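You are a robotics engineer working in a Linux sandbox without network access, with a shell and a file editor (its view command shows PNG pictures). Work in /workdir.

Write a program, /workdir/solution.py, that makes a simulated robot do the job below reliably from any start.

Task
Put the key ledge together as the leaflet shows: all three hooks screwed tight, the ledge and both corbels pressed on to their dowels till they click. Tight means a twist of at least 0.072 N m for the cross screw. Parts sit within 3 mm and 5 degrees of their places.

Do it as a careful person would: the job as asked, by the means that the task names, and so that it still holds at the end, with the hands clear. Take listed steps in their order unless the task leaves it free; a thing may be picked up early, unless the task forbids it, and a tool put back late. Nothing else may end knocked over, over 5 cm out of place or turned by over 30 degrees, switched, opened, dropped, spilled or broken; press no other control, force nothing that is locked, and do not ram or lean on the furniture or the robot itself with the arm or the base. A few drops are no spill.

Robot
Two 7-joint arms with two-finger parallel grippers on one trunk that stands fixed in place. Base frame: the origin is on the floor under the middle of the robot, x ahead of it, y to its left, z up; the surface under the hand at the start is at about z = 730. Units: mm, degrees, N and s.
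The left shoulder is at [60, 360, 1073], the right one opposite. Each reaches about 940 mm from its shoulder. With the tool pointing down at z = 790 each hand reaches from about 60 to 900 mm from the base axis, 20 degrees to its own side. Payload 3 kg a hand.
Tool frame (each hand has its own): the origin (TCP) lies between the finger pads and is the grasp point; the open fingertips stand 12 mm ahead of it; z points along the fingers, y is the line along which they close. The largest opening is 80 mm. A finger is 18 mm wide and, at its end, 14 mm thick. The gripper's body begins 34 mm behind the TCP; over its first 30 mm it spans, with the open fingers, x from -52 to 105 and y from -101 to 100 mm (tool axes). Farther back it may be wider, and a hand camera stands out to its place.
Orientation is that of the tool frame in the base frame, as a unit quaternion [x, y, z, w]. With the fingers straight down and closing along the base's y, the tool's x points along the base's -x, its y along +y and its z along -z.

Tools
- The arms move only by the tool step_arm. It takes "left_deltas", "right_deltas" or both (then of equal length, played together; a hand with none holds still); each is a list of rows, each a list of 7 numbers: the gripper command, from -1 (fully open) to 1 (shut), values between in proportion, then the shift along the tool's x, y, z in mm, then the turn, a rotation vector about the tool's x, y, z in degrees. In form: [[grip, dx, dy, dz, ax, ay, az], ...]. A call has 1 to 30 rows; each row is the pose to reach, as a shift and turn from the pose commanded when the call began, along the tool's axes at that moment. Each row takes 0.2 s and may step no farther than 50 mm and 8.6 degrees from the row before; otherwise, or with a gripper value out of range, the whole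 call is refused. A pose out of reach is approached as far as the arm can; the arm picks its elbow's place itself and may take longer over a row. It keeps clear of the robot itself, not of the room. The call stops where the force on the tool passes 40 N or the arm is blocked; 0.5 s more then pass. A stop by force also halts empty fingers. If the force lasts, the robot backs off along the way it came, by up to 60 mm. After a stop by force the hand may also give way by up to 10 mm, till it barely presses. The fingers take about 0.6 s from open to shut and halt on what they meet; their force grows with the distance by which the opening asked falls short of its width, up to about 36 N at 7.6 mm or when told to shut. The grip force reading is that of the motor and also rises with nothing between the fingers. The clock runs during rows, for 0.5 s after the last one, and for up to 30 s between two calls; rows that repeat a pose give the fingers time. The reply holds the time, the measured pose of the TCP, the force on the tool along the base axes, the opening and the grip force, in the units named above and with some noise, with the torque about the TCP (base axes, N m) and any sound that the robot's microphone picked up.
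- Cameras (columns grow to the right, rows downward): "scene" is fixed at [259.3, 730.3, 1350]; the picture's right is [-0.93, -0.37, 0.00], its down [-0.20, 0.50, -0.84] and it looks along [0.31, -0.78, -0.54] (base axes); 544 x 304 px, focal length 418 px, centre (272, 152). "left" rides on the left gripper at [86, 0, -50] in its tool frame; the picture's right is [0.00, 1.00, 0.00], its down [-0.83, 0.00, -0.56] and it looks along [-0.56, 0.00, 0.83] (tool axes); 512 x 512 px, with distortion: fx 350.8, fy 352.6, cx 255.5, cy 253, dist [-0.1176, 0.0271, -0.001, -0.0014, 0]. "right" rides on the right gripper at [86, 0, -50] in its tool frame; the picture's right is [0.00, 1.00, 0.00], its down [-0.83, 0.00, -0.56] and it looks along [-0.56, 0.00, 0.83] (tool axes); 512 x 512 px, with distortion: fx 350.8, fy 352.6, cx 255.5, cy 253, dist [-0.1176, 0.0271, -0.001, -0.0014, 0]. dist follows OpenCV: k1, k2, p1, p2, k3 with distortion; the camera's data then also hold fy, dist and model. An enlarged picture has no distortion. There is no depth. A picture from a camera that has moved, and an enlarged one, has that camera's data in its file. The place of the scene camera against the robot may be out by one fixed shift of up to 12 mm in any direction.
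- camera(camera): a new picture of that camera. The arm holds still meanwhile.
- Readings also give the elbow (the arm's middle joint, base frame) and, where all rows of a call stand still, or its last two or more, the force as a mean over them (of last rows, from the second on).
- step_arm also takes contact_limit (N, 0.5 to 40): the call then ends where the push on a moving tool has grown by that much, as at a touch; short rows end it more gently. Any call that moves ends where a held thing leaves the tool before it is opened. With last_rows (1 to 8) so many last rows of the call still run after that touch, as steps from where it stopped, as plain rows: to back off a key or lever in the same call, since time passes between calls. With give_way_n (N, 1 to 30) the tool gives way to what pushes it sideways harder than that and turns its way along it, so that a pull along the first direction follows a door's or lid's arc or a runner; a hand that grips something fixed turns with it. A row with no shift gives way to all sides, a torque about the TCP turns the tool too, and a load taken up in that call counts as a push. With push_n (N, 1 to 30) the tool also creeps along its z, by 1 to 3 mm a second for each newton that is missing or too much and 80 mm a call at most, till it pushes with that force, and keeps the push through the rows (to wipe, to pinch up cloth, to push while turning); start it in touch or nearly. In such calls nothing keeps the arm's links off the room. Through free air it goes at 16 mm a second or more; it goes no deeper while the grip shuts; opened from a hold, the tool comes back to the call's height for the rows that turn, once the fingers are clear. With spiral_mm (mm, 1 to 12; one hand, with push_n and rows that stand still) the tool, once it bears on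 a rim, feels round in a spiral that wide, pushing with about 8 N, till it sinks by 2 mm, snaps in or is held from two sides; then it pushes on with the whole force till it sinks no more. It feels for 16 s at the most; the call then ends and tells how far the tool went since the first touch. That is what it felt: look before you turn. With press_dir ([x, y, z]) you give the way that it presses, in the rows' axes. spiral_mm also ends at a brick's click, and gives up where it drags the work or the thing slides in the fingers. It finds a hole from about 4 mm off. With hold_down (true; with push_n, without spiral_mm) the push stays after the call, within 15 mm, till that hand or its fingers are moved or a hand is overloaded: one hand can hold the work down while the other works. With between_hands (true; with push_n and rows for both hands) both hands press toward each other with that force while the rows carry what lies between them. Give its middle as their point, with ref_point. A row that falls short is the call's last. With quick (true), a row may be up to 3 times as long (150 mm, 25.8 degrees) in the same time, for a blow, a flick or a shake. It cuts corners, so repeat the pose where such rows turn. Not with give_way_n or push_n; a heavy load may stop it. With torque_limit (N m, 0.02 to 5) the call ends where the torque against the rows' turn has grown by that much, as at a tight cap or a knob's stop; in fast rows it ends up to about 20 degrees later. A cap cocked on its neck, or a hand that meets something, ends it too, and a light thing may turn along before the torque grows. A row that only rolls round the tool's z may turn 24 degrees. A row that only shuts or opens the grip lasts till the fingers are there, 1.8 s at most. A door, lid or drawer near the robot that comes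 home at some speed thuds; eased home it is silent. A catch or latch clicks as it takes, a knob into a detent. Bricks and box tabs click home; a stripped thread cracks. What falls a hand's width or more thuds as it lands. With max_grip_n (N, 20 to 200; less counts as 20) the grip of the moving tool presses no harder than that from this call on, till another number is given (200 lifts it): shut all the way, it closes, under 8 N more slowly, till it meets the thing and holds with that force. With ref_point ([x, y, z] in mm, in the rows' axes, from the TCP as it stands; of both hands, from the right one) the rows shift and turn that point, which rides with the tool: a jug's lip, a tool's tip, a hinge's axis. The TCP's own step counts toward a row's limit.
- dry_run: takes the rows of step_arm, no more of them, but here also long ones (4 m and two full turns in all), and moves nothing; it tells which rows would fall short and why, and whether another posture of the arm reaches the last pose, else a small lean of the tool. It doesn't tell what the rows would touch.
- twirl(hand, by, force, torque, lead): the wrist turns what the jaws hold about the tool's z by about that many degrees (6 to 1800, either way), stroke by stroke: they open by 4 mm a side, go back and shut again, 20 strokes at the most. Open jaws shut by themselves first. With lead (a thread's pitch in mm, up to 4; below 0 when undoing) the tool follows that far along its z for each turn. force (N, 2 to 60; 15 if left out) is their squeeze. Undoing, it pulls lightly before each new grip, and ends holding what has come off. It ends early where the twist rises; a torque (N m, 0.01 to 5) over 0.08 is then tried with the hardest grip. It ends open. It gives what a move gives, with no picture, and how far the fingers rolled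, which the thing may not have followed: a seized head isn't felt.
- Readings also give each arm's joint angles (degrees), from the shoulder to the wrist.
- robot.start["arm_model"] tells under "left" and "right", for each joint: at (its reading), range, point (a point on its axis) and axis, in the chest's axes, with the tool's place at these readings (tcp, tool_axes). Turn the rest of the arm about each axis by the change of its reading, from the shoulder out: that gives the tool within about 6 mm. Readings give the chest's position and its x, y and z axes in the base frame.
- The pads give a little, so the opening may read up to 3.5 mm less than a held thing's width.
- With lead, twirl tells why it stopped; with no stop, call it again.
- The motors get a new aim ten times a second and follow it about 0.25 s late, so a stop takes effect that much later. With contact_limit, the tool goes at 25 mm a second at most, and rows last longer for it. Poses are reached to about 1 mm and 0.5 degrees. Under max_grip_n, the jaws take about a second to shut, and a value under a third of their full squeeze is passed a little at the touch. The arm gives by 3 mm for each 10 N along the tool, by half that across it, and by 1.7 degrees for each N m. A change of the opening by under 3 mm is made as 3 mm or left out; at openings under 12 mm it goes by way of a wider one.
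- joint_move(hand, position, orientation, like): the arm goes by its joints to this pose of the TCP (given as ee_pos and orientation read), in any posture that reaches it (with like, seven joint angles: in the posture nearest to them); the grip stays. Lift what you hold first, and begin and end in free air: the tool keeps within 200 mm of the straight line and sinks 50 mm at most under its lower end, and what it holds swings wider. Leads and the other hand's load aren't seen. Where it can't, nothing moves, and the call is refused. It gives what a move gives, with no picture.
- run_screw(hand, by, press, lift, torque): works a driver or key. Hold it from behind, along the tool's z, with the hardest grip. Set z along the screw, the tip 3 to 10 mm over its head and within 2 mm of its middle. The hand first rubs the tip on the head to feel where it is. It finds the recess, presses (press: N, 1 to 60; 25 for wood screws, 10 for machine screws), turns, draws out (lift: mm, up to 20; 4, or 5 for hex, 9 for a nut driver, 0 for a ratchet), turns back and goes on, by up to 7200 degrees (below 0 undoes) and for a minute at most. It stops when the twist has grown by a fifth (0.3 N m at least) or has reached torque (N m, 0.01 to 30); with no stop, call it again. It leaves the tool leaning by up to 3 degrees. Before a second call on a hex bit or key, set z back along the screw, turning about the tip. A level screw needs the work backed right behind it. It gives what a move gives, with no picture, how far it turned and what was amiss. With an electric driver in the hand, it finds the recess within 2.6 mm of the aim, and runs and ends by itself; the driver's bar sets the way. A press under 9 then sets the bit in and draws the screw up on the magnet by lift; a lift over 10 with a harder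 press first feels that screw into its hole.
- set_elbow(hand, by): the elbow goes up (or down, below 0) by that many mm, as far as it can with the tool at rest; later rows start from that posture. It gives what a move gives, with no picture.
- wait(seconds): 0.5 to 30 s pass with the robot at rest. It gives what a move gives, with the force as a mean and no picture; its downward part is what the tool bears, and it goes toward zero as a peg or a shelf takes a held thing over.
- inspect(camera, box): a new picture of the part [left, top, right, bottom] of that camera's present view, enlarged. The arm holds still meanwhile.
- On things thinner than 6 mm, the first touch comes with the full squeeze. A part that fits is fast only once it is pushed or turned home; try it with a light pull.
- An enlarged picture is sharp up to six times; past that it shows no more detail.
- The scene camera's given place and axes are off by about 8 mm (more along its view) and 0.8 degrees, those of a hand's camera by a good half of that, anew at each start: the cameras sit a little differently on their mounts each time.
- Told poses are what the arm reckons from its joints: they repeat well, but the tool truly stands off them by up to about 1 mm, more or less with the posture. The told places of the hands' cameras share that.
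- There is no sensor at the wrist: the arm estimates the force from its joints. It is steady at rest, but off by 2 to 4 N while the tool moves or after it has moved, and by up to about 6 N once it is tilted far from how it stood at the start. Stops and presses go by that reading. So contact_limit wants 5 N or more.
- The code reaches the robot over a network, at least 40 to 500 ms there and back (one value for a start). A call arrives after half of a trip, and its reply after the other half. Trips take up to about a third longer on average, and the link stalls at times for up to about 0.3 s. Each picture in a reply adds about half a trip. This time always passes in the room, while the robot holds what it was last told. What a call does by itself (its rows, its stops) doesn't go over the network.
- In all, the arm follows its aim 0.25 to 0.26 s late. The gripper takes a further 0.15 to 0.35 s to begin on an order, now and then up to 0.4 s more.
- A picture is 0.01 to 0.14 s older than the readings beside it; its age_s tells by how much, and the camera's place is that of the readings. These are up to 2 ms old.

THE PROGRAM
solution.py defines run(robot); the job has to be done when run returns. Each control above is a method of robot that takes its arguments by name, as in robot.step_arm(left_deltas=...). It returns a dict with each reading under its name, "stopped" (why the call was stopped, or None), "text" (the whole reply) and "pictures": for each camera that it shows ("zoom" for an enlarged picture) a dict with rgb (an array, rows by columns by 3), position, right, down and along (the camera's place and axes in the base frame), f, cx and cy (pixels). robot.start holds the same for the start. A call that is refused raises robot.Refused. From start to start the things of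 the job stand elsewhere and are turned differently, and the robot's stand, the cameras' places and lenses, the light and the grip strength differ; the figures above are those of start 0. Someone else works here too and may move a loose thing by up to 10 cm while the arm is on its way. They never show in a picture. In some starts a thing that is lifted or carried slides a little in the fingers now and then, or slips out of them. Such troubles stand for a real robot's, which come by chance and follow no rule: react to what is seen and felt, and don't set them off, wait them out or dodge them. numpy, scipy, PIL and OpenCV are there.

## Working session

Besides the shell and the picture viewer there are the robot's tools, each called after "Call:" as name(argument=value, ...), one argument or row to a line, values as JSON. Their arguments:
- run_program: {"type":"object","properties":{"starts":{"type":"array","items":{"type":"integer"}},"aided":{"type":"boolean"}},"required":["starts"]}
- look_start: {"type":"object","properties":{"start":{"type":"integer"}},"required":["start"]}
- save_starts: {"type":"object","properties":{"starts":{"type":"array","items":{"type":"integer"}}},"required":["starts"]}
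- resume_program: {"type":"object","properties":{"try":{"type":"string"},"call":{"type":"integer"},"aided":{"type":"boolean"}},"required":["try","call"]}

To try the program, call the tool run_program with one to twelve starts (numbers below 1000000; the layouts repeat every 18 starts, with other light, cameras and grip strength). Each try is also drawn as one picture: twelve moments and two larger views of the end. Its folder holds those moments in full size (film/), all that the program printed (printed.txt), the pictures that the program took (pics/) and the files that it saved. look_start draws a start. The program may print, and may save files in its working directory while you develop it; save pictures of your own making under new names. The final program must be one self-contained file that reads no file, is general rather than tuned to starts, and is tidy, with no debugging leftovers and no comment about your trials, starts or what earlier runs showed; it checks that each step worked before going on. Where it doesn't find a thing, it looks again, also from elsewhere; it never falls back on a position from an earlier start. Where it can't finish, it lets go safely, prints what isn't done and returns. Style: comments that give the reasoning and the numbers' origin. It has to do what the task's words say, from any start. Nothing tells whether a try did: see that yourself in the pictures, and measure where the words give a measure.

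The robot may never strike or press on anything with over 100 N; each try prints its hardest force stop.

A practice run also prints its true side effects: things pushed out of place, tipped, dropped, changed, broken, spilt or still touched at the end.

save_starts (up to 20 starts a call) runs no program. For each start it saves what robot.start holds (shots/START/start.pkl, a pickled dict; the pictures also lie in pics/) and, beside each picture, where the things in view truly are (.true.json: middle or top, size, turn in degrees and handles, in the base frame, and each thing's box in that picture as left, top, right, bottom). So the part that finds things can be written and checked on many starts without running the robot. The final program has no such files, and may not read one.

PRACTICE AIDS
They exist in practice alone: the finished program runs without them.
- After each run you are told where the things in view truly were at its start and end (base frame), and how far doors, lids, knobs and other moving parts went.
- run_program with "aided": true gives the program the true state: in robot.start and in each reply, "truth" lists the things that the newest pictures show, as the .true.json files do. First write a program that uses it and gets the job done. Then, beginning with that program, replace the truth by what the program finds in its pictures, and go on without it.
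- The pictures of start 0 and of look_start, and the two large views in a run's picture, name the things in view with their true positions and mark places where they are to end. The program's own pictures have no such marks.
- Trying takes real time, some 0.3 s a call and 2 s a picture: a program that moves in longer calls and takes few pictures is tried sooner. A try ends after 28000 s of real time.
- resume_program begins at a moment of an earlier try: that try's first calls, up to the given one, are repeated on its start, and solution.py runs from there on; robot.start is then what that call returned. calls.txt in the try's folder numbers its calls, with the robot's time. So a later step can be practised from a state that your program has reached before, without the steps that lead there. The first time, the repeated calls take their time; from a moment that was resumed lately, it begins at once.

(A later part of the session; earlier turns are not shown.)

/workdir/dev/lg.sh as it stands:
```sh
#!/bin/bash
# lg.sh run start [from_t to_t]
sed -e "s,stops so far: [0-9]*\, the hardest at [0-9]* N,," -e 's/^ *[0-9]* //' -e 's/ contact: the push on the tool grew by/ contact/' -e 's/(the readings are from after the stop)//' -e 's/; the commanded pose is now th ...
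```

```bash
cd /workdir && cat src/f_find.py
```

```text
# -------------------------------------------------------------------- finding

class EdgeMap:
    """For eight directions, how surely such an edge lies within slack (mm, near a point) of
    each pixel of a view. The lines of known solids are left out."""

    def __init__(self, view, point, slack, known=()):
        self.view = view
        self.shrink = min(1.0, 3 / (slack * view.scale(point)))
        tones = cv2.resize(view.tones, None, fx=self.shrink, fy=self.shrink, interpolation=cv2.INTER_AREA)
        self.size = np.array(tones.shape[1::-1])
        gx, gy = cv2.Sobel(tones, -1, 1, 0) / 8, cv2.Sobel(tones, -1, 0, 1) / 8
        xx, xy, yy = (gx * gx).sum(axis=2), (gx * gy).sum(axis=2), (gy * gy).sum(axis=2)
        sure = np.clip((np.sqrt(xx + yy) - EDGE_FLOOR) / (1.5 * EDGE_FLOOR), 0, 1)
        twice = np.arctan2(2 * xy, xx - yy)
        for shape, pose in known:
            points, tangents = view.visible(shape, pose)
            ends = np.stack([apply(pose, points + k * shape.spacing * tangents) for k in (-0.5, 0.5)], axis=1)
            cv2.polylines(sure, list(np.rint(view.project(ends) * self.shrink).astype(np.int32)), False, 0, 4)
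        reach = disc(max(1, round(0.6 * slack * view.scale(point) * self.shrink)))
        self.layers = np.array([cv2.GaussianBlur(cv2.dilate(
            sure * np.maximum(np.cos(twice - k * np.pi / 4), 0), reach), (0, 0), 1) for k in range(8)])
        self.layers[:, [0, -1]] = self.layers[:, :, [0, -1]] = 0.5  # what lies outside tells nothing

    def rate(self, shape, pose, shifts, others=()):
        """For the shape at pose plus each shift: mm of its lines that meet an edge, less those that don't."""
        middle = shifts[len(shifts) // 2]
        pose, shifts = shifted(pose, middle), shifts - middle
        points, tangents = self.view.visible(shape, pose, others)
        stride = 1 + len(points) // 80
        points, tangents = apply(pose, points[::stride]), tangents[::stride] @ pose[:3, :3].T
        at = self.view.project(points)
        layer = np.rint(heading(self.view.project(points + tangents) - at) / 22.5 + 4).astype(int) % 8
        if np.abs(shifts).max() > 30:
            at = self.view.project(points + shifts[:, None])
        else:  # a short shift moves all of the lines alike in the picture
            centre = points.sum(axis=0) / max(len(points), 1)
            at = at + (self.view.project(centre + shifts) - self.view.project(centre))[:, None]
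        return (2 * self.look_up(self.layers, at, layer) - 1).sum(axis=1) * stride * shape.spacing

    def look_up(self, layers, pixels, layer):
        cells = ((pixels + 0.5) * self.shrink).astype(int)
        return layers[layer, np.clip(cells[..., 1], 0, self.size[1] - 1), np.clip(cells[..., 0], 0, self.size[0] - 1)]


def grid(reach, step, axes=(X, Y)):
    steps = np.arange(-(reach // step), reach // step + 1) * step
    return np.array(list(product(steps, repeat=len(axes)))) @ np.array(axes)


def search(views, shape, poses, shifts, slack, others=()):
    """Of the poses, each with all shifts, the one whose lines lie best on the views' edges."""
    maps = [EdgeMap(view, poses[0][:3, 3], slack) for view in views]
    rates = np.array([sum(m.rate(shape, pose, shifts, m.view.fingers + list(others)) for m in maps) for pose in poses])
    i, j = np.unravel_index(rates.argmax(), rates.shape)
    return shifted(poses[i], shifts[j])


def find_board(views, table):
    """The back board, which lies about the middle of the blue mat; None if it isn't seen."""
    ground = np.stack(np.broadcast_arrays(*np.mgrid[300:1150:4, -750:750:4], table + MAT_HEIGHT), axis=-1)
    blueness = np.zeros(ground.shape[:2])
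    for view in views:
        pixels = view.project(ground)
        red, _, blue = view.sample(cv2.blur(view.rgb, (3, 3)), pixels).astype(float).transpose(2, 0, 1)
        blueness = np.maximum(blueness, view.inside(pixels) * blue / (red + 3))
    # How blue the mat looks depends on the light: take the limit that gives it its true size.
    boxes = []
    for limit in (1.0, 1.1, 1.25, 1.5):
        mask = cv2.morphologyEx((blueness > limit).astype(np.uint8), cv2.MORPH_OPEN, disc(2))
        count, labels, stats, _ = cv2.connectedComponentsWithStats(cv2.morphologyEx(mask, cv2.MORPH_CLOSE, disc(4)))
        if count > 1:
            cells = ground[labels == 1 + stats[1:, cv2.CC_STAT_AREA].argmax()]
            middle, size, yaw = cv2.minAreaRect(cells[:, :2].astype(np.float32))
            boxes.append((np.abs(np.sort(size) - MAT_SIZE).sum(), middle, yaw + 90 * (size[0] > size[1])))
    if not boxes or min(boxes)[0] > 150:
        return None
    _, middle, yaw = min(boxes)
    poses = [frame([*middle, table + MAT_HEIGHT], rot(Z, yaw + flip + turn))
             for flip in (0, 180) for turn in range(-6, 7, 2)]
    board = search(views, BOARD, poses, grid(60, 5), 7)
    shares = [refine([view], BOARD, board, [6, 6, 1, 0.5, 0.5, 1], [10, 8, 6, 4, 3, 2, 1.5])[1] for view in views]
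    return board if max(shares) > 0.6 else None


def covered(view, solids):
    """The pixels that show these solids or lie just beside them."""
    mask = np.zeros(view.rgb.shape[:2], np.uint8)
    for shape, pose in solids:
        outlines = [shape.skin] if len(shape.pieces) == 1 else shape.pieces
        for local in (apply(inv(view.pose) @ pose, outline) for outline in outlines):
            local = local[local[:, 2] > 0.7 * np.hypot(local[:, 0], local[:, 1])]
            if len(local) > 2:
                cv2.fillConvexPoly(mask, cv2.convexHull(view.pixels(local).astype(np.int32)), 1)
    return cv2.dilate(mask, disc(6))


def ledge_votes(view, board, solids):
    """Per pixel: for the ledge where it has the back board's tint, against it where it hasn't; neither on the solids."""
    red, _, blue = cv2.blur(view.rgb, (3, 3)).astype(np.float32).transpose(2, 0, 1)
    tint = np.log((blue + 3) / (red + 3))
    on_board = view.project(apply(board, grid(190, 10) * (0.25, 1, 0) + BOARD_TOP * Z))
    on_board = on_board[view.inside(on_board)]
    if len(on_board) < 50:
        return 0 * tint
    pale = np.abs(tint - np.median(view.sample(tint, on_board[None]))) < 0.2
    return np.where(pale, np.float32(1), np.float32(-3)) * (1 - covered(view, view.fingers + solids))


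def ledge_at(middle, yaw, roll):
    """The ledge's pose; a roll above 0 tips its nose away from the robot."""
    return frame(middle, rot(Z, yaw) @ rot(Y, roll)) @ frame(-LEDGE.middle)


def rolled(ledge, degrees):
    return ledge @ ledge_at(LEDGE.middle, 0, degrees)


def ledge_by_colour(views, board, solids, last):
    """The ledge's long edges are easily mistaken for the many that run beside them,
    so it is first placed, roughly, by what it hides of the mat and the table."""
    votes = [ledge_votes(view, board, solids[1:]) for view in views]
    points = LEDGE.skin[::len(LEDGE.skin) // 120]

    def best(pose, shifts):
        spots = apply(pose, points) + shifts[:, None]
        rates = sum(cv2.remap(vote, view.project(spots).astype(np.float32), None, cv2.INTER_NEAREST).sum(axis=1)
                    for view, vote in zip(views, votes))
        return rates.max(), shifted(pose, shifts[rates.argmax()])

    middle, yaw = np.r_[apply(last, LEDGE.middle)[:2], board[2, 3] + 30], heading(last[:, 1]) % 180 - 90
    across = np.vstack([grid(100, 4, [X]) + height * Z for height in range(-25, 16, 10)])
    _, pose = max((best(ledge_at(middle, yaw + turn, roll), across)
                   for turn in range(-24, 25, 2) for roll in (0, -45, 45, 90)), key=lambda pair: pair[0])
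    _, pose = best(pose, grid(100, 4, [pose[:3, 1]]))
    DEBUG('  coarse', apply(pose, LEDGE.middle), pose[2, :3], heading(pose[:, 1]))
    return ledge_at(np.r_[apply(pose, LEDGE.middle)[:2], middle[2]], heading(pose[:, 1]) - 90, 0)


def ledge_by_ends(views, poses, slack, reach, solids):
    """The poses, with each end shifted to where its lines lie best on the views' edges; the best first."""
    axis, middle = poses[0][:3, 1], apply(poses[0], LEDGE.middle)
    along, across = grid(0.7 * reach, slack, [axis]), grid(reach, 0.8 * slack, [np.cross(axis, Z), Z])
    shifts = (along[:, None] + across).reshape(-1, 3)
    maps = {side: [EdgeMap(view, end, slack, solids[1:2]) for view in views if view.inside(view.project(end))]
            for side in LEDGE_ENDS for end in [middle + side * LEDGE_END * axis]}
    rated = []
    for pose in poses:
        rates = np.reshape([sum((m.rate(end, pose, shifts, m.view.fingers + solids) for m in maps[side]), -1e-3 * np.abs(shifts).sum(axis=1))
                            for side, end in LEDGE_ENDS.items()], (2, len(along), -1))
        n = rates.max(axis=2).sum(axis=0).argmax()
        left, right = across[rates[:, n].argmax(axis=1)]
        middle, turn = apply(pose, LEDGE.middle), swing(axis, 2 * LEDGE_END * axis + left - right)
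        rated.append((rates[:, n].max(axis=1).sum(), frame(middle + along[n] + (left + right) / 2, turn) @ shifted(pose, -middle)))
    DEBUG('    ', [round(r) for r, _ in rated])
    return [pose for _, pose in sorted(rated, key=lambda pair: -pair[0])]


def find_ledge(views, board, solids, last):
    """The ledge near its last pose, standing, leaning or lying."""
    rough = ledge_by_colour(views, board, solids, last)
    poses = ledge_by_ends(views, [rolled(rough, roll) for roll in range(-90, 90, 15)], 4, 32, solids)
    # Only a finer search tells its round nose from its square foot.
    poses = ledge_by_ends(views, [rolled(pose, roll + flip) for pose in poses[:3] for roll in (-6, 0, 6) for flip in (0, 180)], 1.5, 8, solids)
    return max((refine(views, LEDGE_ENDS2, pose, [3, 3, 3, 1, 6, 1], (2.5, 2, 1.5, 1, 1), solids, pose @ frame(LEDGE.middle))
                for pose in poses[:4]), key=worth)


def guesses(kind, rests, spot, ground):
    """Ways in which a part may rest with its middle over a spot: flat, or tipped down a step in the ground."""
    around = grid(30, 3)
    heights = ground.height(spot + around)
    slope = np.linalg.lstsq(around[:, :2], heights - heights.mean(), rcond=None)[0]
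    tips = [np.eye(3)]
    if np.linalg.norm(slope) > 0.05:
        tips.append(rot(np.cross(Z, np.r_[-slope, 0]), 16))
    for rest in rests:
        standing = kind.turned and abs(rest[2]) == 1
        yaws = np.arange(0, 360, min(20, 750 / kind.shape.size))
        for yaw, tip in [(0, tips[0])] if standing else product(yaws, tips):
            R = tip @ resting(rest, yaw)
            yield frame(spot - R @ kind.shape.middle, R)


def identify(maps, kind, rests, spot, ground, others):
    """The best fit of a kind of part somewhere about a spot."""
    shape, views = kind.shape, [m.view for m in maps]
    reach = min(0.5 * shape.size, 12 + 0.3 * shape.size)
    shifts, rated = grid(reach, max(2, reach / 8)), []
    for pose in guesses(kind, rests, spot, ground):
        feet = apply(pose, np.vstack([shape.corners[::1 + len(shape.corners) // 80], shape.skin[::11]]))
        feet = feet[np.argsort(feet[:, 2])[:60]]
        settled = shifts - np.outer(ground.room(feet + shifts[:, None]), Z)
        rates = sum(m.rate(shape, pose, settled) for m in maps)
        rated.append((rates.max(), shifted(pose, settled[rates.argmax()])))
    rated.sort(key=lambda pair: -pair[0])
    sharp = max(0.5, 1.6 / max(view.scale(spot) for view in views))
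    return max((refine(views, shape, pose, [3, 3, 1.5, 4, 4, 4], np.geomspace(min(4, reach / 4), sharp, 6), others)
                for _, pose in rated[:6 if kind.turned else 3]), key=worth)


def worth(match):
    """Of fits that match equally well, the one that explains more is the better."""
    return (match.share - 0.45) * match.length


def convincing(kind, match):
    return match.share > 0.62 and worth(match) > (25 if kind is SCREWS else 150)


def classify(maps, kinds, spot, ground, solids):
    """The kind of part that best explains the edges about a spot, and its fit."""
    probes = spot + grid(20, 10) - 8 * Z
    others = [(shape, pose) for shape, pose in solids
              if any(shape.hides(apply(inv(pose), m.view.eye), apply(inv(pose), probes)).any() for m in maps)]
    offers = []
    for rests in (slice(1), slice(1, None)):  # most parts stand upright
        for kind in kinds:
            chosen = kind.rests[rests] if kind is not SCREWS else kind.rests * (not rests.start)
            if chosen:
                offers.append((kind, identify(maps, kind, chosen, spot, ground, others)))
        kind, match = max(offers, key=lambda offer: worth(offer[1]))
        if convincing(kind, match) and match.share > 0.7:
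            break
    DEBUG('classify', spot, [f'{k.name} {f.share:.2f} {worth(f):.0f}' for k, f in offers])
    return kind, match


def find_parts(views, wanted, area, ground, flat, tall, closer):
    """Looks for the wanted kinds of part (a list) on the area (points); yields (kind, pose) pairs.

    A loose part shows as a spot where edges of several directions meet in all views, and which
    none of the known solids explains. Things may lie on the flat ones; the tall ones hide them.
    closer(spot) gives enlarged views of a spot that these don't show well enough."""
    wanted, tall = list(wanted), list(tall)
    area = area * (1, 1, 0) + np.outer(ground.height(area) + 12, Z)
    maps = [EdgeMap(view, view.on_level(view.centre, area[0, 2])[0], 3.5, flat) for view in views]
    crossings = [np.minimum(m.layers[:4], m.layers[4:]).max(axis=0) for m in maps]
    pixels = [view.project(area) for view in views]
    untried, changed = np.ones(len(area), bool), True
    for _ in range(2 * len(wanted) + 5):
        if changed:
            busy, seen = np.zeros((2, len(maps), len(area)), np.float32)
            for k, (m, crossing, at) in enumerate(zip(maps, crossings, pixels)):
                free = 1 - cv2.resize(covered(m.view, m.view.fingers + tall), m.size.tolist())
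                seen[k] = m.view.inside(at, 6) * m.look_up(free[None], at, 0)
                busy[k] = m.look_up(cv2.GaussianBlur(crossing * free, (0, 0), 2)[None], at, 0)
            activity, changed = (busy * seen).sum(axis=0) / (seen.sum(axis=0) + 0.7), False
        n = (activity * untried).argmax()
        if not wanted or activity[n] * untried[n] < 0.15:
            return
        spot, distance = area[n], np.linalg.norm((area - area[n])[:, :2], axis=1)
        untried &= distance > 12
        # The big parts keep the ring round their busiest spot busy as well; a screw doesn't.
        ring = activity[(distance > 14) & (distance < 35)]
        kinds = [kind for kind in dict.fromkeys(wanted) if kind is SCREWS or ring.max() > 0.15]
        if not kinds:
            continue
        best = sorted((m for m, shows in zip(maps, seen) if shows[n]), key=lambda m: -m.view.scale(spot))[:4]
        kind, match = classify(best, kinds, spot, ground, flat + tall)
        if kind is SCREWS or not convincing(kind, match):
            if match.share < 0.42:
                continue
            spot = apply(match.pose, kind.shape.middle)
            close = [EdgeMap(view, spot, 1.5 if kind is SCREWS else 3) for view in closer(spot, kind)]
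            kind, match = classify(close or best, [kind], spot, ground, flat + tall)
        skin = apply(match.pose, kind.shape.skin)
        if convincing(kind, match) and all(shape.distance(apply(inv(pose), skin)).min() > -3 for shape, pose in tall):
            yield kind, match.pose
            wanted.remove(kind)
            tall.append((kind.shape, match.pose))
            untried &= kind.shape.distance(apply(inv(match.pose), area)) > 6
            changed = True
```

```bash
cd /workdir && cat src/b_models.py; cat /tmp/p3.py; cat dev/p2.py; cat dev/bn.py
```

```text
# --------------------------------------------------------------------- models
# All sizes are in mm and were measured on enlarged pictures of the kit.
# A part's frame has its origin under its middle, and the axes that the back
# board has once the part is mounted: x toward the ledge, z up.

MAT_HEIGHT = 8          # the blue work board stands that much above the table
MAT_SIZE = (310, 680)
STRIP_HOLES = [(-120, y, 0) for y in (-30, -75, -120)]
BOARD_TOP = 19
POCKET_DEPTH = 3
POCKETS = [(-24, y) for y in (95, 0, -95)]
HOOK_PLATE = 4
HOOK_HOLE, HOOK_END, HOOK_SIDE = 13, 24, 9  # from the hook's middle
SCREW_SHANK, SCREW_LENGTH = 18, 22
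SCREW_DROP = 13         # a screw falls that far into its hook's hole before its thread bites
SCREW_HOLES = [(x + HOOK_HOLE, y, BOARD_TOP - POCKET_DEPTH + HOOK_PLATE - SCREW_DROP) for x, y in POCKETS]
DOWELS = [(x, side * y) for side in (1, -1) for x, y in ((-4, 172), (28, 172), (52, 120))]
DOWEL_HEIGHT = 12.5
CORBEL_SEATS = [(13, 172), (13, -172)]
LEDGE_SEAT = (52, 0)
LEDGE_HEIGHT, LEDGE_END = 68, 210
DRIVER_BUTT, DRIVER_BALANCE, DRIVER_TIP = -104, -38, 100.3  # along its z, from the handle's front
FINGERTIP = 12
SIDE_WALL = 600         # from the mat's middle
TABLE = 730             # about, as the task tells


def make_board():
    shape = Shape(4)
    shape.piece(box_corners((-60, 60), (-200, 200), (0, BOARD_TOP - POCKET_DEPTH)))
    between = [((-49, 1), y) for y in ((-200, -105), (-85, -10), (10, 85), (105, 200))]
    for x, y in between + [(x, (-200, 200)) for x in ((-60, -49), (1, 60))]:
        shape.piece(box_corners(x, y, (0, BOARD_TOP)))
    shape.rectangle((-60, 60), (-200, 200), BOARD_TOP)
    for x, y in POCKETS:
        shape.rectangle((x - 24.6, x + 24.6), (y - 9.55, y + 9.55), BOARD_TOP - 0.6)  # below its chamfer
        for radius in (2.95, 4.7):  # the threaded brass insert
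            shape.circle((x + HOOK_HOLE, y, BOARD_TOP - POCKET_DEPTH), radius)
    for x, y in DOWELS:
        shape.rod(np.array([x, y, BOARD_TOP]), [(0, 3.95), (DOWEL_HEIGHT - 1.5, 3.95), (DOWEL_HEIGHT, 2.4)])
    return shape


def make_hook(with_plate=True):
    outer = [(-15.6, 3.8), (-21.4, 11.4), (-23.5, 23.5), (-20.1, 34.6), (-10.4, 40.6), (-2.6, 39.6), (-1.1, 38.6)]
    inner = [(-10, 3.8), (-17, 13.5), (-18.7, 23), (-16, 31.7), (-9.6, 35.8), (-3.3, 34.9), (-1.5, 35.5)]
    tip = [(-0.6, 37)]
    shape = Shape(2)
    if with_plate:
        shape.block((-HOOK_END, HOOK_END), (-HOOK_SIDE, HOOK_SIDE), (0, HOOK_PLATE - 0.2))  # its edges are bevelled
        shape.circle((HOOK_HOLE, 0, HOOK_PLATE - 0.2), 3)
    shape.prism(outer + tip + inner[::-1], 6.95, blended=range(1, 14))
    for i in range(len(outer) - 1):
        shape.slab(outer[i:i + 2] + inner[i:i + 2] + tip * (i == 5), 6.95)
    return shape


def make_corbel():
    ogee = [(20, 54), (18, 46), (11, 37), (1, 32), (-13, 30), (-23, 26), (-30, 19)]
    shape = Shape(2.5)
    shape.prism([(-30, 0), (30, 0), (30, 54)] + ogee, 10, blended=range(4, 9))
    shape.slab([(-30, 0), (1, 0)] + ogee[3:], 10)
    for (x1, z1), (x0, z0) in zip(ogee[:3], ogee[1:4]):
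        shape.slab([(x0, 0), (30, 0), (30, z1), (x1, z1), (x0, z0)], 10)
    return shape


def make_screw():
    shape = Shape(1.2)
    shape.rod(np.zeros(3), [(0, 1.8), (1, 2.5), (SCREW_SHANK, 2.5)])
    shape.rod(np.zeros(3), [(SCREW_SHANK, 4.47), (20.8, 4.47), (SCREW_LENGTH, 3.55)], sharp=(0, 1))
    shape.circle((0, 0, SCREW_LENGTH), 2.87)  # the mouth of the recess
    return shape


def make_ledge(spacing=4, shows=lambda y: y < np.inf):
    """The ledge, with its lines at those places along it that are to show."""
    nose = [(8 * np.cos(a), LEDGE_HEIGHT - 8 + 8 * np.sin(a)) for a in np.radians(range(0, 181, 45))]
    shape = Shape(spacing)
    shape.prism([(-8, 0), (8, 0)] + nose, LEDGE_END, blended=range(2, 7))
    shape.slab([(-8, 0), (8, 0)] + nose, LEDGE_END)
    keep = shows(shape.points[:, 1])
    shape.points, shape.tangents, shape.normals = shape.points[keep], shape.tangents[keep], shape.normals[keep]
    return shape


def make_driver():
    shape = Shape(3)
    shape.rod(np.zeros(3), [(DRIVER_BUTT, 5), (-102.4, 10.5), (-99, 15.2), (-94, 16.6), (-87.5, 16.45), (-52, 16.2),
                            (-40, 15.35), (-24.5, 12.35), (-17, 12.7), (-7, 13.3), (-3, 10.75), (-1, 8)],
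              sharp=(4, 7))  # where orange meets black
    shape.rod(np.zeros(3), [(-1, 2.83), (85, 2.83), (96.5, 2.8), (DRIVER_TIP, 0.6)], sharp=(1,))
    return shape


def make_leaflet():
    """The leaflet on its stand; origin under the middle of its lower edge."""
    shape = Shape(6)
    shape.slab([(0, 0), (153, 265), (193, 0)], 210)
    shape.loop(np.array([(0, -210, 0), (0, 210, 0), (153, 210, 265), (153, -210, 265)]))
    return shape


def make_mat():
    """The blue work board with its strip and chocks; origin on its top, under the back board."""
    shape = Shape(5)
    shape.block((-160, 150), (-340, 340), (-MAT_HEIGHT, 0))
    shape.block((-135, -105), (-140, -10), (0, 9))
    for floor in STRIP_HOLES:
        shape.circle(floor + 9 * Z, 2.7)
    for side in (1, -1):
        shape.block((-12, 2), (-290 + 16 * side, -290 + 24 * side), (0, 14))
        for y in (-150, 150):
            shape.block((120 + 9.5 * side, 120 + 17.5 * side), (y - 15, y + 15), (0, 14))
    return shape


def make_walls():
    """The walls behind the table and on its right, in the mat's frame."""
    shape = Shape()
    shape.piece(box_corners((385, 480), (-700, 600), (-MAT_HEIGHT, 1500)))
    shape.piece(box_corners((-500, 385), (-700, -SIDE_WALL), (-MAT_HEIGHT, 1500)))
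    return shape


def make_finger(side):
    """A finger at an opening of zero, in the tool frame, with the outline of its black pad."""
    shape = Shape(5)
    shape.piece(box_corners((-8.7, 8.7), (0, 14 * side), (-6.4, FINGERTIP)))
    shape.piece(np.vstack([box_corners((-10.5, 10.5), (a * side, b * side), [z])
                           for a, b, z in ((8.3, 15, -6.4), (13, 26.5, -22), (13, 26.5, -34))]))
    return shape


def make_pad(side):
    """The edges of a black finger pad that its hand's camera sees, at an opening of zero."""
    shape = Shape(1)
    for a, b in (((8.7, 9.1, -5.4), (7.8, 9.55, 7.25)), ((7.7, 8.05, -6.4), (-7.7, 8.05, -6.4)),
                 ((-8.7, 1.5, -6.4), (-8.7, 7, -6.4)), ((7.8, 2.5, 9.25), (7.8, 11, 9.25))):
        shape.line(np.multiply(a, (1, side, 1)), np.multiply(b, (1, side, 1)))
    return shape


def make_palm():
    """The gripper's body, the box on its back, its camera and the wrist, in the tool frame."""
    shape = Shape(13)
    shape.piece(np.vstack([box_corners((-21, 21), (-101, 101), [-34]),
                           box_corners((-31, 31), (-104, 104), (-85, -105))]))
    shape.piece(box_corners((-53, -28), (-17, 17), (-46, -86)))
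    shape.slab([(96, -47), (110, -68), (88, -87), (30, -103), (30, -90), (73, -62)], 16)
    shape.piece(box_corners((-45, 45), (-100, 100), (-105, -150)))
    shape.piece(box_corners((-50, 50), (-50, 50), (-150, -285)))
    return shape


BOARD, HOOK, CORBEL, SCREW = make_board(), make_hook(), make_corbel(), make_screw()
LEDGE, DRIVER, MAT, LEAFLET = make_ledge(), make_driver(), make_mat(), make_leaflet()
CURL, WALLS, PALM = make_hook(with_plate=False), make_walls(), make_palm()
LEDGE_ENDS = {side: make_ledge(2, lambda y: side * y > LEDGE_END - 25) for side in (1, -1)}
LEDGE_ENDS2 = make_ledge(2, lambda y: np.abs(y) > LEDGE_END - 25)
FINGERS = {side: make_finger(side) for side in (1, -1)}
PADS = {side: make_pad(side) for side in (1, -1)}


def fingers_at(tool, gap):
    return [(FINGERS[side], tool @ frame(side * gap / 2 * Y)) for side in (1, -1)]


# A pinch is a point of a part, the line along which the fingers close there, the
# part's width, and how much less it is liked than the best one.
Pinch = namedtuple('Pinch', 'point axis width cost')
# Rests are the directions (in the part's frame) that can point down when it lies still,
# the first as it is mounted. A turned part looks the same after any turn about its z.
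Kind = namedtuple('Kind', 'name shape turned rests pinches')

HOOKS = Kind('hook', HOOK, False, ((0, 0, -1), (0, 1, 0.06), (0, -1, 0.06), (-1, 0, 0.02), (0.8, 0, 0.6)), (
    Pinch((-16, 0, 15.5), (0, 1, 0), 14, 0), Pinch((-19, 0, 24), (0, 1, 0), 14, 0.5),
    Pinch((-13, 0, 34), (0, 1, 0), 14, 1.5), *(Pinch((-9, y, 20.3), (0, 0, 1), 41, 1) for y in (-3, 3)),
    *(Pinch((0, y, 2), (1, 0, 0), 48, 1) for y in (-2, 2))))
CORBELS = Kind('corbel', CORBEL, False,
               ((0, 0, -1), (0, 1, 0), (0, -1, 0), (1, 0, 0), (-0.546, 0, 0.838), (-1, 0, 0)), (
    Pinch((2, 0, 23), (0, 1, 0), 20, 0), Pinch((-14, 0, 18), (0, 1, 0), 20, 2), Pinch((18, 0, 30), (0, 1, 0), 20, 2),
    *(Pinch((0, y, 12), (1, 0, 0), 60, 1) for y in (-5, 5)),
    *(Pinch((x, y, top / 2), (0, 0, 1), top, 2) for x, top in ((-7, 32.5), (25, 54)) for y in (-5, 5))))
SCREWS = Kind('screw', SCREW, True, ((0, 0, -1), (1, 0, -0.116), (0, 0, 1)), (Pinch((0, 0, 19.4), (0, 1, 0), 9, 0),))
LEDGES = Kind('ledge', LEDGE, False, ((0, 0, -1), (1, 0, 0)), (
    *(Pinch((0, y, 52), (1, 0, 0), 16, (y / 25) ** 2) for y in range(-75, 76, 15)),))
DRIVERS = Kind('screwdriver', DRIVER, True, ((1, 0, 0.06),), (Pinch((0, 0, DRIVER_BALANCE), (0, 1, 0), 31, 0),))


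def resting(rest, yaw):
    return rot(Z, yaw) @ swing(np.array(rest, float), -Z)


def spun(pose, y):
    """The pose turned about its own z till its y is as near to that direction as can be."""
    z = pose[:3, 2]
    x = unit(np.cross(y, z))
    return frame(pose[:3, 3], np.array([x, np.cross(z, x), z]).T)
exec(open('/workdir/dev/bn.py').read())
cases=pickle.load(open('benches/ledges.pkl','rb'))
for s,t,mid,roll in ((0,386,(800.1,-36.5,751.7),118),(1,548,(766.9,67,766.4),-57),(2,462,(738.1,17,762.3),95),(3,339,(791.1,67.5,758.3),69),(9,321,(816.6,-82.4,766.6),-57)):
    o=next(o for o in cases if o['s']==s and round(o['t'])==t)
    job=load(0); b=job.bench=Bench(o['mat'],o['board']); b.leaflet=o['leaflet']; job.right.arm.wall=b.mat[1,3]-600
    for n,p,l,s_ in o['parts']: b.parts.append(Part(KINDS[n],p,l)); b.parts[-1].seat=s_
    L=b.parts[0]; L.lost=False; L.pose=ledge_at(mid,0,roll)
    for k in range(3):
        t0=time.time(); w=next(job.ledge_ways(L,(0,np.copysign(90,L.pose[0,2]))),None)
        if w is None: print(s,'NONE'); break
        tg,st=w; print(s,roll,(inv(L.pose)@st[0])[:3,3],attitude(st[0])[0],attitude(st[-1])[0],(st[-1]-st[-2])[:3,3],'target',tg[2,:3],tg[:3,3],round(time.time()-t0,1))
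        L.pose=tg
        if tg[2,2]>0.9: break
    for r in (90,-90):
        L.pose=ledge_at(apply(b.mat,(-260 if r>0 else -200,0,0)),0,r); w=next(job.ledge_ways(L,(0,)),None)
        print('    flat',r,None if w is None else ((inv(L.pose)@w[1][0])[:3,3],attitude(w[1][0])[0],attitude(w[1][-1])[0],w[0][:3,3]))
import sys; exec(open('/workdir/dev/bn.py').read())
def rest(job):
    for h in job.hands:
        place=frame((420, max(h.side * 440, job.bench.mat[1, 3] - 430), 1000), DOWN); q=h.read('joint angles')
        for p in h.path([place]): q=h.arm.raised(h.arm.follow(q,p))
        h.aim=place; h.readings[h.name+'_joint angles']=q; h.readings[h.name+'_ee_pos']=place[:3,3]; h.readings[h.name+'_orientation']=[0,1,0,0]
    job.right.arm.wall=job.bench.mat[1,3]-600
    job.make_way=lambda h:None
def goal_of(job,part,seat):
    b=job.bench
    def fuss(tools):
        if part.kind in (CORBELS, LEDGES): return crookedness(tools, b.board @ seat, part.kind)
        return np.where(tools[:, :3, 0] @ b.board[:3, 0] < 0, np.inf, (lean_of(tools) / 25) ** 2)
    return job.station(part,b.board@seat,fuss=fuss)
if __name__=='__main__':
  for s in map(int,sys.argv[1:]):
    job=load(s); rest(job); out=[]
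    for kind in (HOOKS,SCREWS,CORBELS,LEDGES):
        for _ in range(len(job.parts(kind))):
            part,seat=job.next_part(kind,0); goal=goal_of(job,part,seat); been=[]; txt=kind.name[0]+':'
            for i in range(7):
                been.append(part.pose)
                try: leg=job.next_leg(part,goal,been)
                except Trouble as e: txt+='FAIL'; break
                txt+=f"{leg.hand.name[0]}{lean_of(leg.source@leg.grasp):.0f}/{lean_of(leg.target@leg.grasp):.0f}"+('' if leg.last else f"@{leg.target[0,3]:.0f},{leg.target[1,3]:.0f}>")
                if leg.last: break
                part.pose=job.bench.ground().settle(part.shape,leg.target)
            part.seat=seat; out.append(txt)
    print(s,' '.join(out),flush=True)
import glob,pickle,sys,time
last=[None]
def DEBUG(*a,**k): last[0]=a
exec(''.join(open(f).read() for f in sorted(glob.glob('/workdir/src/[a-z]_*.py'))))
np.set_printoptions(suppress=True,precision=1,linewidth=200)
KINDS={k.name:k for k in (HOOKS,SCREWS,CORBELS,LEDGES,DRIVERS)}
def load(s):
    d=pickle.load(open(f'/workdir/benches/{s}.pkl','rb'))
    class Rb: start=d['start']
    job=Job(Rb); b=job.bench=Bench(d['mat'],d['board']); b.leaflet=d['leaflet']; b.parts=[Part(KINDS[n],p,p is None) for n,p in d['parts']]
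    return job
```

```bash
cd /workdir && cat src/a_geom.py src/c_view.py
```

```text
from collections import namedtuple
from contextlib import suppress
from functools import cache, cached_property, partial, reduce
from itertools import filterfalse, islice, product

import cv2
import numpy as np
from scipy.spatial import ConvexHull
from scipy.spatial.transform import Rotation


# ------------------------------------------------------------------ geometry

X, Y, Z = np.eye(3)


def unit(v):
    v = np.asarray(v, float)
    return v / np.maximum(np.linalg.norm(v, axis=-1, keepdims=True), 1e-9)


def rot(axis, degrees):
    return Rotation.from_rotvec(unit(axis) * np.radians(degrees)).as_matrix()


def frame(p=(0, 0, 0), R=np.eye(3)):
    """A pose as a 4 x 4 matrix."""
    T = np.eye(4)
    T[:3, :3], T[:3, 3] = R, p
    return T


def nudge(v):
    """A pose from a shift (mm) and a rotation vector (degrees)."""
    return frame(v[:3], cv2.Rodrigues(np.radians(np.array(v[3:6], float)))[0])


def inv(T):
    return frame(-T[:3, :3].T @ T[:3, 3], T[:3, :3].T)


def apply(T, points):
    return np.asarray(points, float) @ T[:3, :3].T + T[:3, 3]


def apply_each(poses, points):
    return points @ poses[:, :3, :3].transpose(0, 2, 1) + poses[:, None, :3, 3]


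def shifted(T, v):
    """The pose T moved by v along the base axes."""
    return frame(T[:3, 3] + v, T[:3, :3])


def turn_vector(R):
    return Rotation.from_matrix(R[:3, :3]).as_rotvec(degrees=True)


def turn_between(A, B):
    return np.linalg.norm(turn_vector(A[:3, :3].T @ B[:3, :3]))


def angle(a, b):
    return np.degrees(np.arccos(np.clip(unit(a) @ unit(b), -1, 1)))


def swing(a, b):
    """The shortest turn that takes direction a to direction b."""
    axis = np.cross(a, b)
    return rot(axis if np.linalg.norm(axis) > 1e-6 else Y, angle(a, b))


def heading(v):
    return np.degrees(np.arctan2(v[..., 1], v[..., 0]))


def wrap(degrees):
    return (degrees + 180) % 360 - 180


def box_corners(x, y, z):
    return np.array([(a, b, c) for a in x for b in y for c in z], float)


def disc(radius):
    return cv2.getStructuringElement(cv2.MORPH_ELLIPSE, (2 * radius + 1,) * 2)


class Shape:
    """A solid made of convex pieces, with the lines that a camera sees of it."""

    def __init__(self, spacing=2.0):
        self.spacing = spacing
        self.pieces, self.planes = [], []
        self.rods = np.zeros((0, 5))  # of turned faces: a point of the axis, radius, slope
        self.points, self.tangents = np.zeros((0, 3)), np.zeros((0, 3))
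        # Between two faces that blend into each other a line shows only as
        # outline; their normals tell when. Zero normals: it always shows.
        self.normals = np.zeros((0, 2, 3))

    def piece(self, corners):
        self.pieces.append(np.array(corners, float))
        self.planes.append(np.unique(ConvexHull(corners).equations.round(5), axis=0))

    def add(self, points, tangents, normals=np.zeros((2, 3))):
        self.points = np.vstack([self.points, points])
        self.tangents = np.vstack([self.tangents, np.broadcast_to(tangents, points.shape)])
        self.normals = np.vstack([self.normals, np.broadcast_to(normals, (len(points), 2, 3))])

    def along(self, a, b):
        n = max(1, int(round(np.linalg.norm(b - a) / self.spacing)))
        return a + np.outer((np.arange(n) + 0.5) / n, b - a)

    def line(self, a, b, normals=np.zeros((2, 3))):
        a, b = np.array(a, float), np.array(b, float)
        self.add(self.along(a, b), unit(b - a), normals)

    def loop(self, corners):
        for a, b in zip(corners, np.roll(corners, -1, axis=0)):
            self.line(a, b)

    def rectangle(self, x, y, z):
        self.loop(np.array([(x[0], y[0], z), (x[1], y[0], z), (x[1], y[1], z), (x[0], y[1], z)]))

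    def circle(self, centre, radius, slopes=None):
        """A circle about z; with the slopes of the faces that meet there, only as outline."""
        a = np.linspace(0, 2 * np.pi, max(10, int(2 * np.pi * radius / self.spacing)), endpoint=False)
        out = np.c_[np.cos(a), np.sin(a), 0 * a]
        normals = np.zeros((2, 3)) if slopes is None else np.stack([out - k * Z for k in slopes], axis=1)
        self.add(centre + radius * out, np.cross(Z, out), normals)

    def prism(self, profile, half_width, blended=()):
        """The lines of an (x, z) profile drawn out along y."""
        ring = np.array([(x, 0, z) for x, z in profile], float)
        side = half_width * Y
        self.loop(ring + side)
        self.loop(ring - side)
        normals = unit(np.cross(np.roll(ring, -1, axis=0) - ring, Y))
        for i, p in enumerate(ring):
            self.line(p - side, p + side, normals[[i - 1, i]] * (i in blended))

    def slab(self, profile, half_width):
        self.piece([(x, y, z) for x, z in profile for y in (-half_width, half_width)])

    def block(self, x, y, z):
        self.piece(box_corners(x, y, z))
        for level in z:
            self.rectangle(x, y, level)
        for a in x:
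            for b in y:
                self.line((a, b, z[0]), (a, b, z[1]))

    def rod(self, foot, profile, sharp=()):
        """A turned piece along z, from (height, radius) pairs; it has visible rings at those in sharp."""
        a = np.arange(12) * np.pi / 6
        rings = [np.c_[r * np.cos(a), r * np.sin(a), 0 * a + z] + foot for z, r in profile]
        slopes = [1e3] + [(r1 - r0) / (z1 - z0) for (z0, r0), (z1, r1) in zip(profile, profile[1:])] + [-1e3]
        first = 0
        for i, (z, radius) in enumerate(profile):
            self.circle(foot + z * Z, radius, None if i in sharp else slopes[i:i + 2])
            if i:
                ends = self.along(np.array(profile[i - 1], float), np.array(profile[i], float))
                self.rods = np.vstack([self.rods, np.c_[foot + np.outer(ends[:, 0], Z), ends[:, 1],
                                                        [slopes[i]] * len(ends)]])
            if slopes[i + 1] > slopes[i] or i == len(profile) - 1:  # a convex stretch ends here
                self.piece(np.vstack(rings[first:i + 1]))
                first = i

    def hides(self, eye, points):
        """Which of the points lie behind this solid, seen from eye."""
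        hidden = np.zeros(len(points), bool)
        way = eye - points
        for planes in self.planes:
            # The faces are drawn in by 0.15 mm so that a line doesn't hide itself.
            height = points @ planes[:, :3].T + planes[:, 3] + 0.15
            slope = way @ planes[:, :3].T
            slope[np.abs(slope) < 1e-9] = 1e-9
            cut = -height / slope
            enter = np.where(slope < 0, cut, 0).max(axis=1, initial=0)
            leave = np.where(slope > 0, cut, 1).min(axis=1, initial=1)
            hidden |= enter < leave
        return hidden

    def lines(self, eye):
        """Points and directions of the lines that can be seen from eye."""
        facing = np.einsum('nkj,nj->nk', self.normals, eye - self.points)
        shows = facing[:, 0] * facing[:, 1] <= 0
        points, tangents = [self.points[shows]], [self.tangents[shows]]
        # A turned face shows its outline where the line of sight grazes it.
        way, radius, slope = eye - self.rods[:, :3], self.rods[:, 3:4], self.rods[:, 4:]
        toward = unit(way * (1, 1, 0))
        cosine = (radius + slope * way[:, 2:]) / np.maximum(np.hypot(way[:, :1], way[:, 1:2]), 1e-9)
        grazed = np.abs(cosine[:, 0]) < 1
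        for side in (1, -1):
            out = cosine * toward + side * np.sqrt(np.maximum(1 - cosine ** 2, 0)) * np.cross(Z, toward)
            points.append((self.rods[:, :3] + radius * out)[grazed])
            tangents.append(unit(Z + slope * out)[grazed])
        points, tangents = np.vstack(points), np.vstack(tangents)
        seen = ~self.hides(eye, points)
        return points[seen], tangents[seen]

    def distance(self, points):
        """How far points are from the solid (short of the truth near its corners)."""
        return np.min([(points @ p[:, :3].T + p[:, 3]).max(axis=1) for p in self.planes], axis=0)

    @cached_property
    def corners(self):
        return np.vstack(self.pieces)

    @cached_property
    def middle(self):
        return (self.corners.min(axis=0) + self.corners.max(axis=0)) / 2

    @cached_property
    def size(self):
        return np.ptp(self.corners, axis=0).max()

    @cached_property
    def skin(self):
        """Points all over its faces, about one spacing apart."""
        points = [self.corners]
        for corners in self.pieces:
            for a, b, c in corners[ConvexHull(corners).simplices]:
                points += [self.along(a + t * (b - a), a + t * (c - a))
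                           for t in np.linspace(0, 1, 2 + int(np.linalg.norm([b - a, c - a]) / self.spacing))]
        points = np.vstack(points)
        _, first = np.unique(np.floor(points / self.spacing), axis=0, return_index=True)
        return np.unique(np.vstack([self.corners, points[first]]), axis=0)


# ------------------------------------------------------------------- pictures

EDGE_FLOOR = 2.5  # tone levels per pixel; grain and soft shadows stay below it


class View:
    """A hand camera's picture, with the pose of the tool that carried it."""

    def __init__(self, picture, tool, mount, gap):
        self.rgb = np.ascontiguousarray(picture['rgb'])
        self.tool, self.mount, self.gap = tool, mount, gap
        self.focal = np.array([picture['f'], picture.get('fy', picture['f'])], float)
        self.centre = np.array([picture['cx'], picture['cy']], float)
        self.dist = np.array(picture.get('dist', np.zeros(5)), float)
        self.size = np.array(self.rgb.shape[1::-1])
        # On a root scale an edge in the shade counts nearly as much as a lit one.
        self.tones = cv2.GaussianBlur(16 * np.sqrt(self.rgb.astype(np.float32) + 4), (0, 0), 0.7)

    @property
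    def pose(self):
        return self.tool @ self.mount

    @property
    def eye(self):
        return self.pose[:3, 3]

    @property
    def fingers(self):
        return fingers_at(self.tool, self.gap)

    def pixels(self, local):
        """Pixels of points given in the camera's frame."""
        x, y = (local[..., k] / np.maximum(local[..., 2], 1.0) for k in (0, 1))
        k1, k2, p1, p2, k3 = self.dist
        r2 = np.minimum(x * x + y * y, 2.0)
        radial = 1 + r2 * (k1 + r2 * (k2 + r2 * k3))
        bent = np.stack([x * radial + 2 * p1 * x * y + p2 * (r2 + 2 * x * x),
                         y * radial + p1 * (r2 + 2 * y * y) + 2 * p2 * x * y], axis=-1)
        return bent * self.focal + self.centre

    def project(self, points):
        return self.pixels(apply(inv(self.pose), points))

    def on_level(self, pixels, z):
        """The points at height z that these pixels show."""
        K = np.array([[self.focal[0], 0, self.centre[0]], [0, self.focal[1], self.centre[1]], [0, 0, 1]])
        flat = cv2.undistortPoints(np.array(pixels, float).reshape(-1, 1, 2), K, self.dist)[:, 0]
        rays = np.c_[flat, np.ones(len(flat))] @ self.pose[:3, :3].T
        return self.eye + rays * ((z - self.eye[2]) / np.minimum(rays[:, 2], -1e-3))[:, None]

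    def scale(self, point):
        """Pixels per mm at a point."""
        return self.focal[0] / max(apply(inv(self.pose), point)[2], 20.0)

    def inside(self, pixels, margin=2):
        return np.all((pixels >= margin) & (pixels <= self.size - 1 - margin), axis=-1)

    @staticmethod
    def sample(image, pixels):
        pixels = pixels.astype(np.float32)
        return cv2.remap(image, pixels[..., 0], pixels[..., 1], cv2.INTER_LINEAR,
                         borderMode=cv2.BORDER_REPLICATE)

    def visible(self, shape, pose, others=(), camera=None):
        """The shape's lines (in its own frame) that this picture should show."""
        camera = self.pose if camera is None else camera
        eye = camera[:3, 3]
        points, tangents = shape.lines(apply(inv(pose), eye))
        keep = self.inside(self.pixels(apply(inv(camera) @ pose, points)), 4)
        points, tangents = points[keep], tangents[keep]
        for other, place in others:
            if len(points):
                keep = ~other.hides(apply(inv(place), eye), apply(inv(place) @ pose, points))
                points, tangents = points[keep], tangents[keep]
        return points, tangents

    def edges(self, at, run, reach):
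        """For lines through the pixels at, along run: the offset to the best edge within
        reach (pixels) across each, the direction across, and that edge's strength."""
        across = run[:, ::-1] * (1, -1)
        steps = np.arange(-np.ceil(reach) - 2, np.ceil(reach) + 3)
        probe = at[:, None] + steps[:, None] * across[:, None]
        tones = sum(self.sample(self.tones, probe + k * run[:, None]) for k in (-1.5, 0, 1.5)) / 3
        rise = np.linalg.norm(tones[:, 2:] - tones[:, :-2], axis=2) / 2
        peak = (rise[:, 1:-1] >= rise[:, :-2]) & (rise[:, 1:-1] >= rise[:, 2:])
        near = np.exp(-0.5 * (steps[2:-2] / (0.6 * reach)) ** 2)
        worth = peak * near * rise[:, 1:-1] / (rise[:, 1:-1] + 8)
        i, k = np.arange(len(at)), worth.argmax(axis=1)
        a, b, c = rise[i, k], rise[i, k + 1], rise[i, k + 2]
        offset = steps[k + 2] + np.clip(0.5 * (a - c) / np.minimum(a - 2 * b + c, -1e-6), -0.5, 0.5)
        return offset, across, b * (worth[i, k] > 0)


def fit(sights, slack, reaches):
    """Finds the parameters x that lay models' lines on the edges in pictures.

    Each sight is (view, shape, place, others): place(x) gives the poses of the
    shape and of the camera, others are solids that may hide it. slack is how far
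    from zero each parameter may be expected; reaches are the search widths in mm,
    wide to narrow. Gives x and, per sight, the lines that found an edge and all lines."""
    x, stiff = np.zeros(len(slack)), 1 / np.asarray(slack, float) ** 2
    for reach_mm in reaches:
        H, g, tally = np.diag(stiff), -stiff * x, np.zeros((len(sights), 2))
        for n, (view, shape, place, others) in enumerate(sights):
            pose, camera = place(x)
            points, tangents = view.visible(shape, pose, others, camera)
            if len(points) < 4:
                continue
            seen = inv(camera) @ pose
            local = apply(seen, points)
            scale = view.focal[0] / max(np.median(local[:, 2]), 20.0)
            reach = max(reach_mm * scale, 1.8)
            at = view.pixels(local)
            run = unit(view.pixels(apply(seen, points + 0.2 * tangents)) - at)
            miss, across, strength = view.edges(at, run, reach)
            J = np.zeros((len(at), len(x)))
            for k, step in enumerate(0.01 * np.eye(len(x))):
                pose_k, camera_k = place(x + step)
                moved = view.pixels(apply(inv(camera_k) @ pose_k, points)) - at
                J[:, k] = np.sum(moved * across, axis=1) / 0.01
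            sure = np.clip((strength - 0.6 * EDGE_FLOOR) / (2 * EDGE_FLOOR), 0, 1)
            # Neighbouring points err alike, hence no less than 1.5 pixels each.
            weight = sure / (1 + (miss / (0.4 * reach)) ** 2) / max(1.5, 0.3 * reach) ** 2
            H += J.T @ (J * weight[:, None])
            g += J.T @ (miss * weight)
            tally[n] = np.sum((strength > EDGE_FLOOR) & (np.abs(miss) < max(1.0, 0.4 * scale))), len(at)
        x = x + np.linalg.solve(H, g)
    return x, tally


Fit = namedtuple('Fit', 'pose share length')


def refine(views, shape, pose, slack, reaches, others=(), about=None):
    """The shape's pose fitted to the views, the share of its lines that found an edge, and their length.

    slack (mm and degrees) is along and about the axes of the frame about;
    by default those are the base axes through the shape's middle."""
    if about is None:
        about = frame(apply(pose, shape.middle))
    rest = inv(about) @ pose
    sights = [(view, shape, lambda x, camera=view.pose: (about @ nudge(x) @ rest, camera),
               view.fingers + list(others)) for view in views]
    x, tally = fit(sights, slack, reaches)
    found, lines = tally.sum(axis=0)
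    return Fit(about @ nudge(x) @ rest, found / max(lines, 12), lines * shape.spacing)
```

```bash
cd /workdir && cat dev/x5.py; W=200 dev/lg.sh 028 0 | tail -60
```

```text
LIMIT,CPU_LIMIT=800,500
def main(robot):
    REC[0]=robot; job=Job(robot); job.survey(); L=job.bench.parts[0]; true('ledge')
    if START in (1,9):
        def rows(start,up,over,landed,tipped):
            now=lambda: frame((job.left.aim+job.right.aim)[:3,3]/2,job.right.aim[:3,:3])
            o=dict(between_hands=True,push_n=SQUEEZE)
            job.play_both(start,[start]*5+[shifted(start,8*Z)]+line(shifted(start,8*Z),up,25,8),**o)
            job.left.call('wait',seconds=1.0); DEBUG('waited',job.left.read('force'),job.right.read('force'),job.left.pose[:3,3],job.right.pose[:3,3]); job.left.picture(); true('ledge')
            job.play_both(now(),line(now(),over,25,5)+line(over,shifted(landed,8*Z),25,8),**o); job.left.picture(); true('ledge')
            job.play_both(now(),line(now(),shifted(landed,-2*Z),2.5,8)+line(shifted(landed,-2*Z),shifted(tipped,-2*Z),3,8),**o); job.left.picture(); true('ledge')
        job.squeeze_rows=rows
    for roll in (90,-90) if START in (0,1) else (-90,90):
        try:
            job.turn_ledge(L,(roll,)); DEBUG('LAID',roll_of(L.pose),L.lost); true('ledge')
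            job.stand_up(L); DEBUG('STOOD',roll_of(L.pose),L.lost); true('ledge')
        except Trouble as t:
            DEBUG('TROUBLE',t); job.focus=L; job.recover(1)
    job.press_on(LEDGES,0); true('ledge'); job.clear_away()
run=recorded(main)
t322 review hook [503.56 220.56 738.11] 0.56 36.00 
t322 review hook [484.29 94.92 738.2] 0.41 232.00 
t322 review screw [555.05 -63.52 739.8] 0.70 151.20 
t322 review screw [593.98 253.74 739.82] 0.68 408.00 
t322 review screw [494.95 -162.14 738.86] 0.00 0.00 
t322 review corbel [700.88 231.78 738.14] 0.76 1470.00 
t322 review corbel [742.61 293.12 738.05] 0.74 950.00 
t322 coarse [728.61 -31.75 773.66] [0. 0. 1.] 90.03 
t322 [213, 249, 307, 272, 322, 755, 915, 691, 457, 442, 364, 318]
t322 [659, 663, 957, 892, 460, 545, 203, 149, 391, 340, 650, 589, 317, 318, 149, 192, 51, 29]
t322 ledge [728.75 -31.98 772.79] [-0. -0. 1.] 90.04 0.77 1266.00 
t322 classify [705.21 171.24 749.8] ['hook 0.63 63', 'hook 0.61 64']
t336 classify [727.4 158.01 761.51] ['hook 0.62 55', 'hook 0.56 43']
t336 classify [717.22 186.23 749.79] ['hook 0.52 15', 'hook 0.72 79']
t348 classify [742.18 171.48 760.85] ['hook 0.60 22', 'hook 0.57 56']
t348 classify [705.01 -242.76 749.95] ['hook 0.68 101', 'hook 0.59 69']
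t363 classify [728.97 -222.32 762.71] ['hook 0.50 6', 'hook 0.50 24']
t363 classify [717.01 -248.77 749.95] ['hook 0.63 52', 'hook 0.47 7']
t375 classify [741.12 -249.33 759.25] ['hook 0.56 30', 'hook 0.56 45']
t375 classify [693.21 168.25 749.8] ['hook 0.29 -183', 'hook 0.37 -84']
t375 classify [762.04 -182.79 749.91] ['hook 1.00 43', 'hook 0.48 5']
t387 classify [734.08 -182.99 758.21] ['hook 0.44 -3', 'hook 0.44 -5']
t387 classify [579.04 -185.7 749.96] ['hook 0.15 -370', 'hook 0.29 -244']
t396 elbow left [5] [-27.2 -29.6 36.4 158.1 22.7 47.2 -3.9]
 [167 set_elbow t=396.9] left hand out of reach, approached as far as the arm can: row 1
t397 now [-22.8 -28.3 31.8 158.3 19.3 46.3 -1.4]
t398 elbow left [1] [-19.7 -28.7 36. 158.7 21.7 45.3 5.7]
 [169 set_elbow t=399.5] left hand out of reach, approached as far as the arm can: row 1
t400 now [-10.9 -26.3 26.7 159.2 14.9 43.8 10.7]
t401 elbow left [2] [-6.7 -23.9 36.2 157.8 17.7 40.7 25.9]
 [171 set_elbow t=402.1] left hand out of reach, approached as far as the arm can: row 1
t402 now [4.9 -21.4 23.6 158.2 9.4 39.4 31.9]
t412 board [-1.08 0.44 -0.45] -0.03 0.93 4732.00 
t412 review ledge [728.65 -32.01 738.79] 0.95 864.00 
t412 review screwdriver [639.7 -324.62 751.24] 0.71 615.00 
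t412 review hook [499.23 47.28 739.06] 0.86 1268.00 
t412 review hook [503.56 220.56 738.11] 0.80 1196.00 
t412 review screw [555.05 -63.52 739.8] 0.79 324.00 
t412 review screw [593.98 253.74 739.82] 0.71 310.80 
t412 review screw [494.95 -162.14 738.86] 0.74 150.00 
t412 review corbel [700.88 231.78 738.14] 0.95 687.50 
t412 review corbel [742.61 293.12 738.05] 0.89 367.50 
t412 classify [459.18 102.36 741.89] ['hook 0.78 396']
t412 found hook [477.08 96.07 757.63] [0.33 -0.01 0.94]
t412 leg right True 6 16 0.17 0.16 [-0. 0. 54.]
t424 sight ledge [0.42 -1.34 0.3] [-0.2 0.01 -0.55] 1.00 #1
t432 gripped right 15.80 16 [0.12 0.2 0.31] lean 0.00 [1.5 -1.8 1.5]
t436 board [1.25 -0.39 0.2] -0.74 0.89 668.00 
t436 load ledge [0. -0.14 -0.18] [-0.03 0.44 0.06] 0.99 15.80 #2
t438 board [0. 0.16 0.12] -0.73 0.85 1384.00 
t438 load ledge [0. -0.12 -0.31] [-0.03 0.35 0.05] 0.97 15.80 #3
 [198 step_arm t=449.0] stopped in row 7 (right hand): the force on the tool changed by as much as was asked
t450 lowered [0.26 -0.12 15.48] [0.06 -0.02 11.28] [1.8 -2.2 -1.9]
 [200 step_arm t=452.4] stopped in row 8 (right hand): the force on the tool changed by as much as was asked
t452 nudged 10.68 
 [201 step_arm t=455.1] the right tool went since the first touch: [-0.2, -0.4, -10.2] | heard: snap | stopped in row 3 (right hand): it sank and bears again, or is held from two sides
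t455 spiralled 0.58 
t455 pressed [0.48 -1.1 0.58] [-2. -2. -0.2] 1 
 TRUE ledge(697,-33,791)y-90t0
end; robot time 466.1 cpu 40
```

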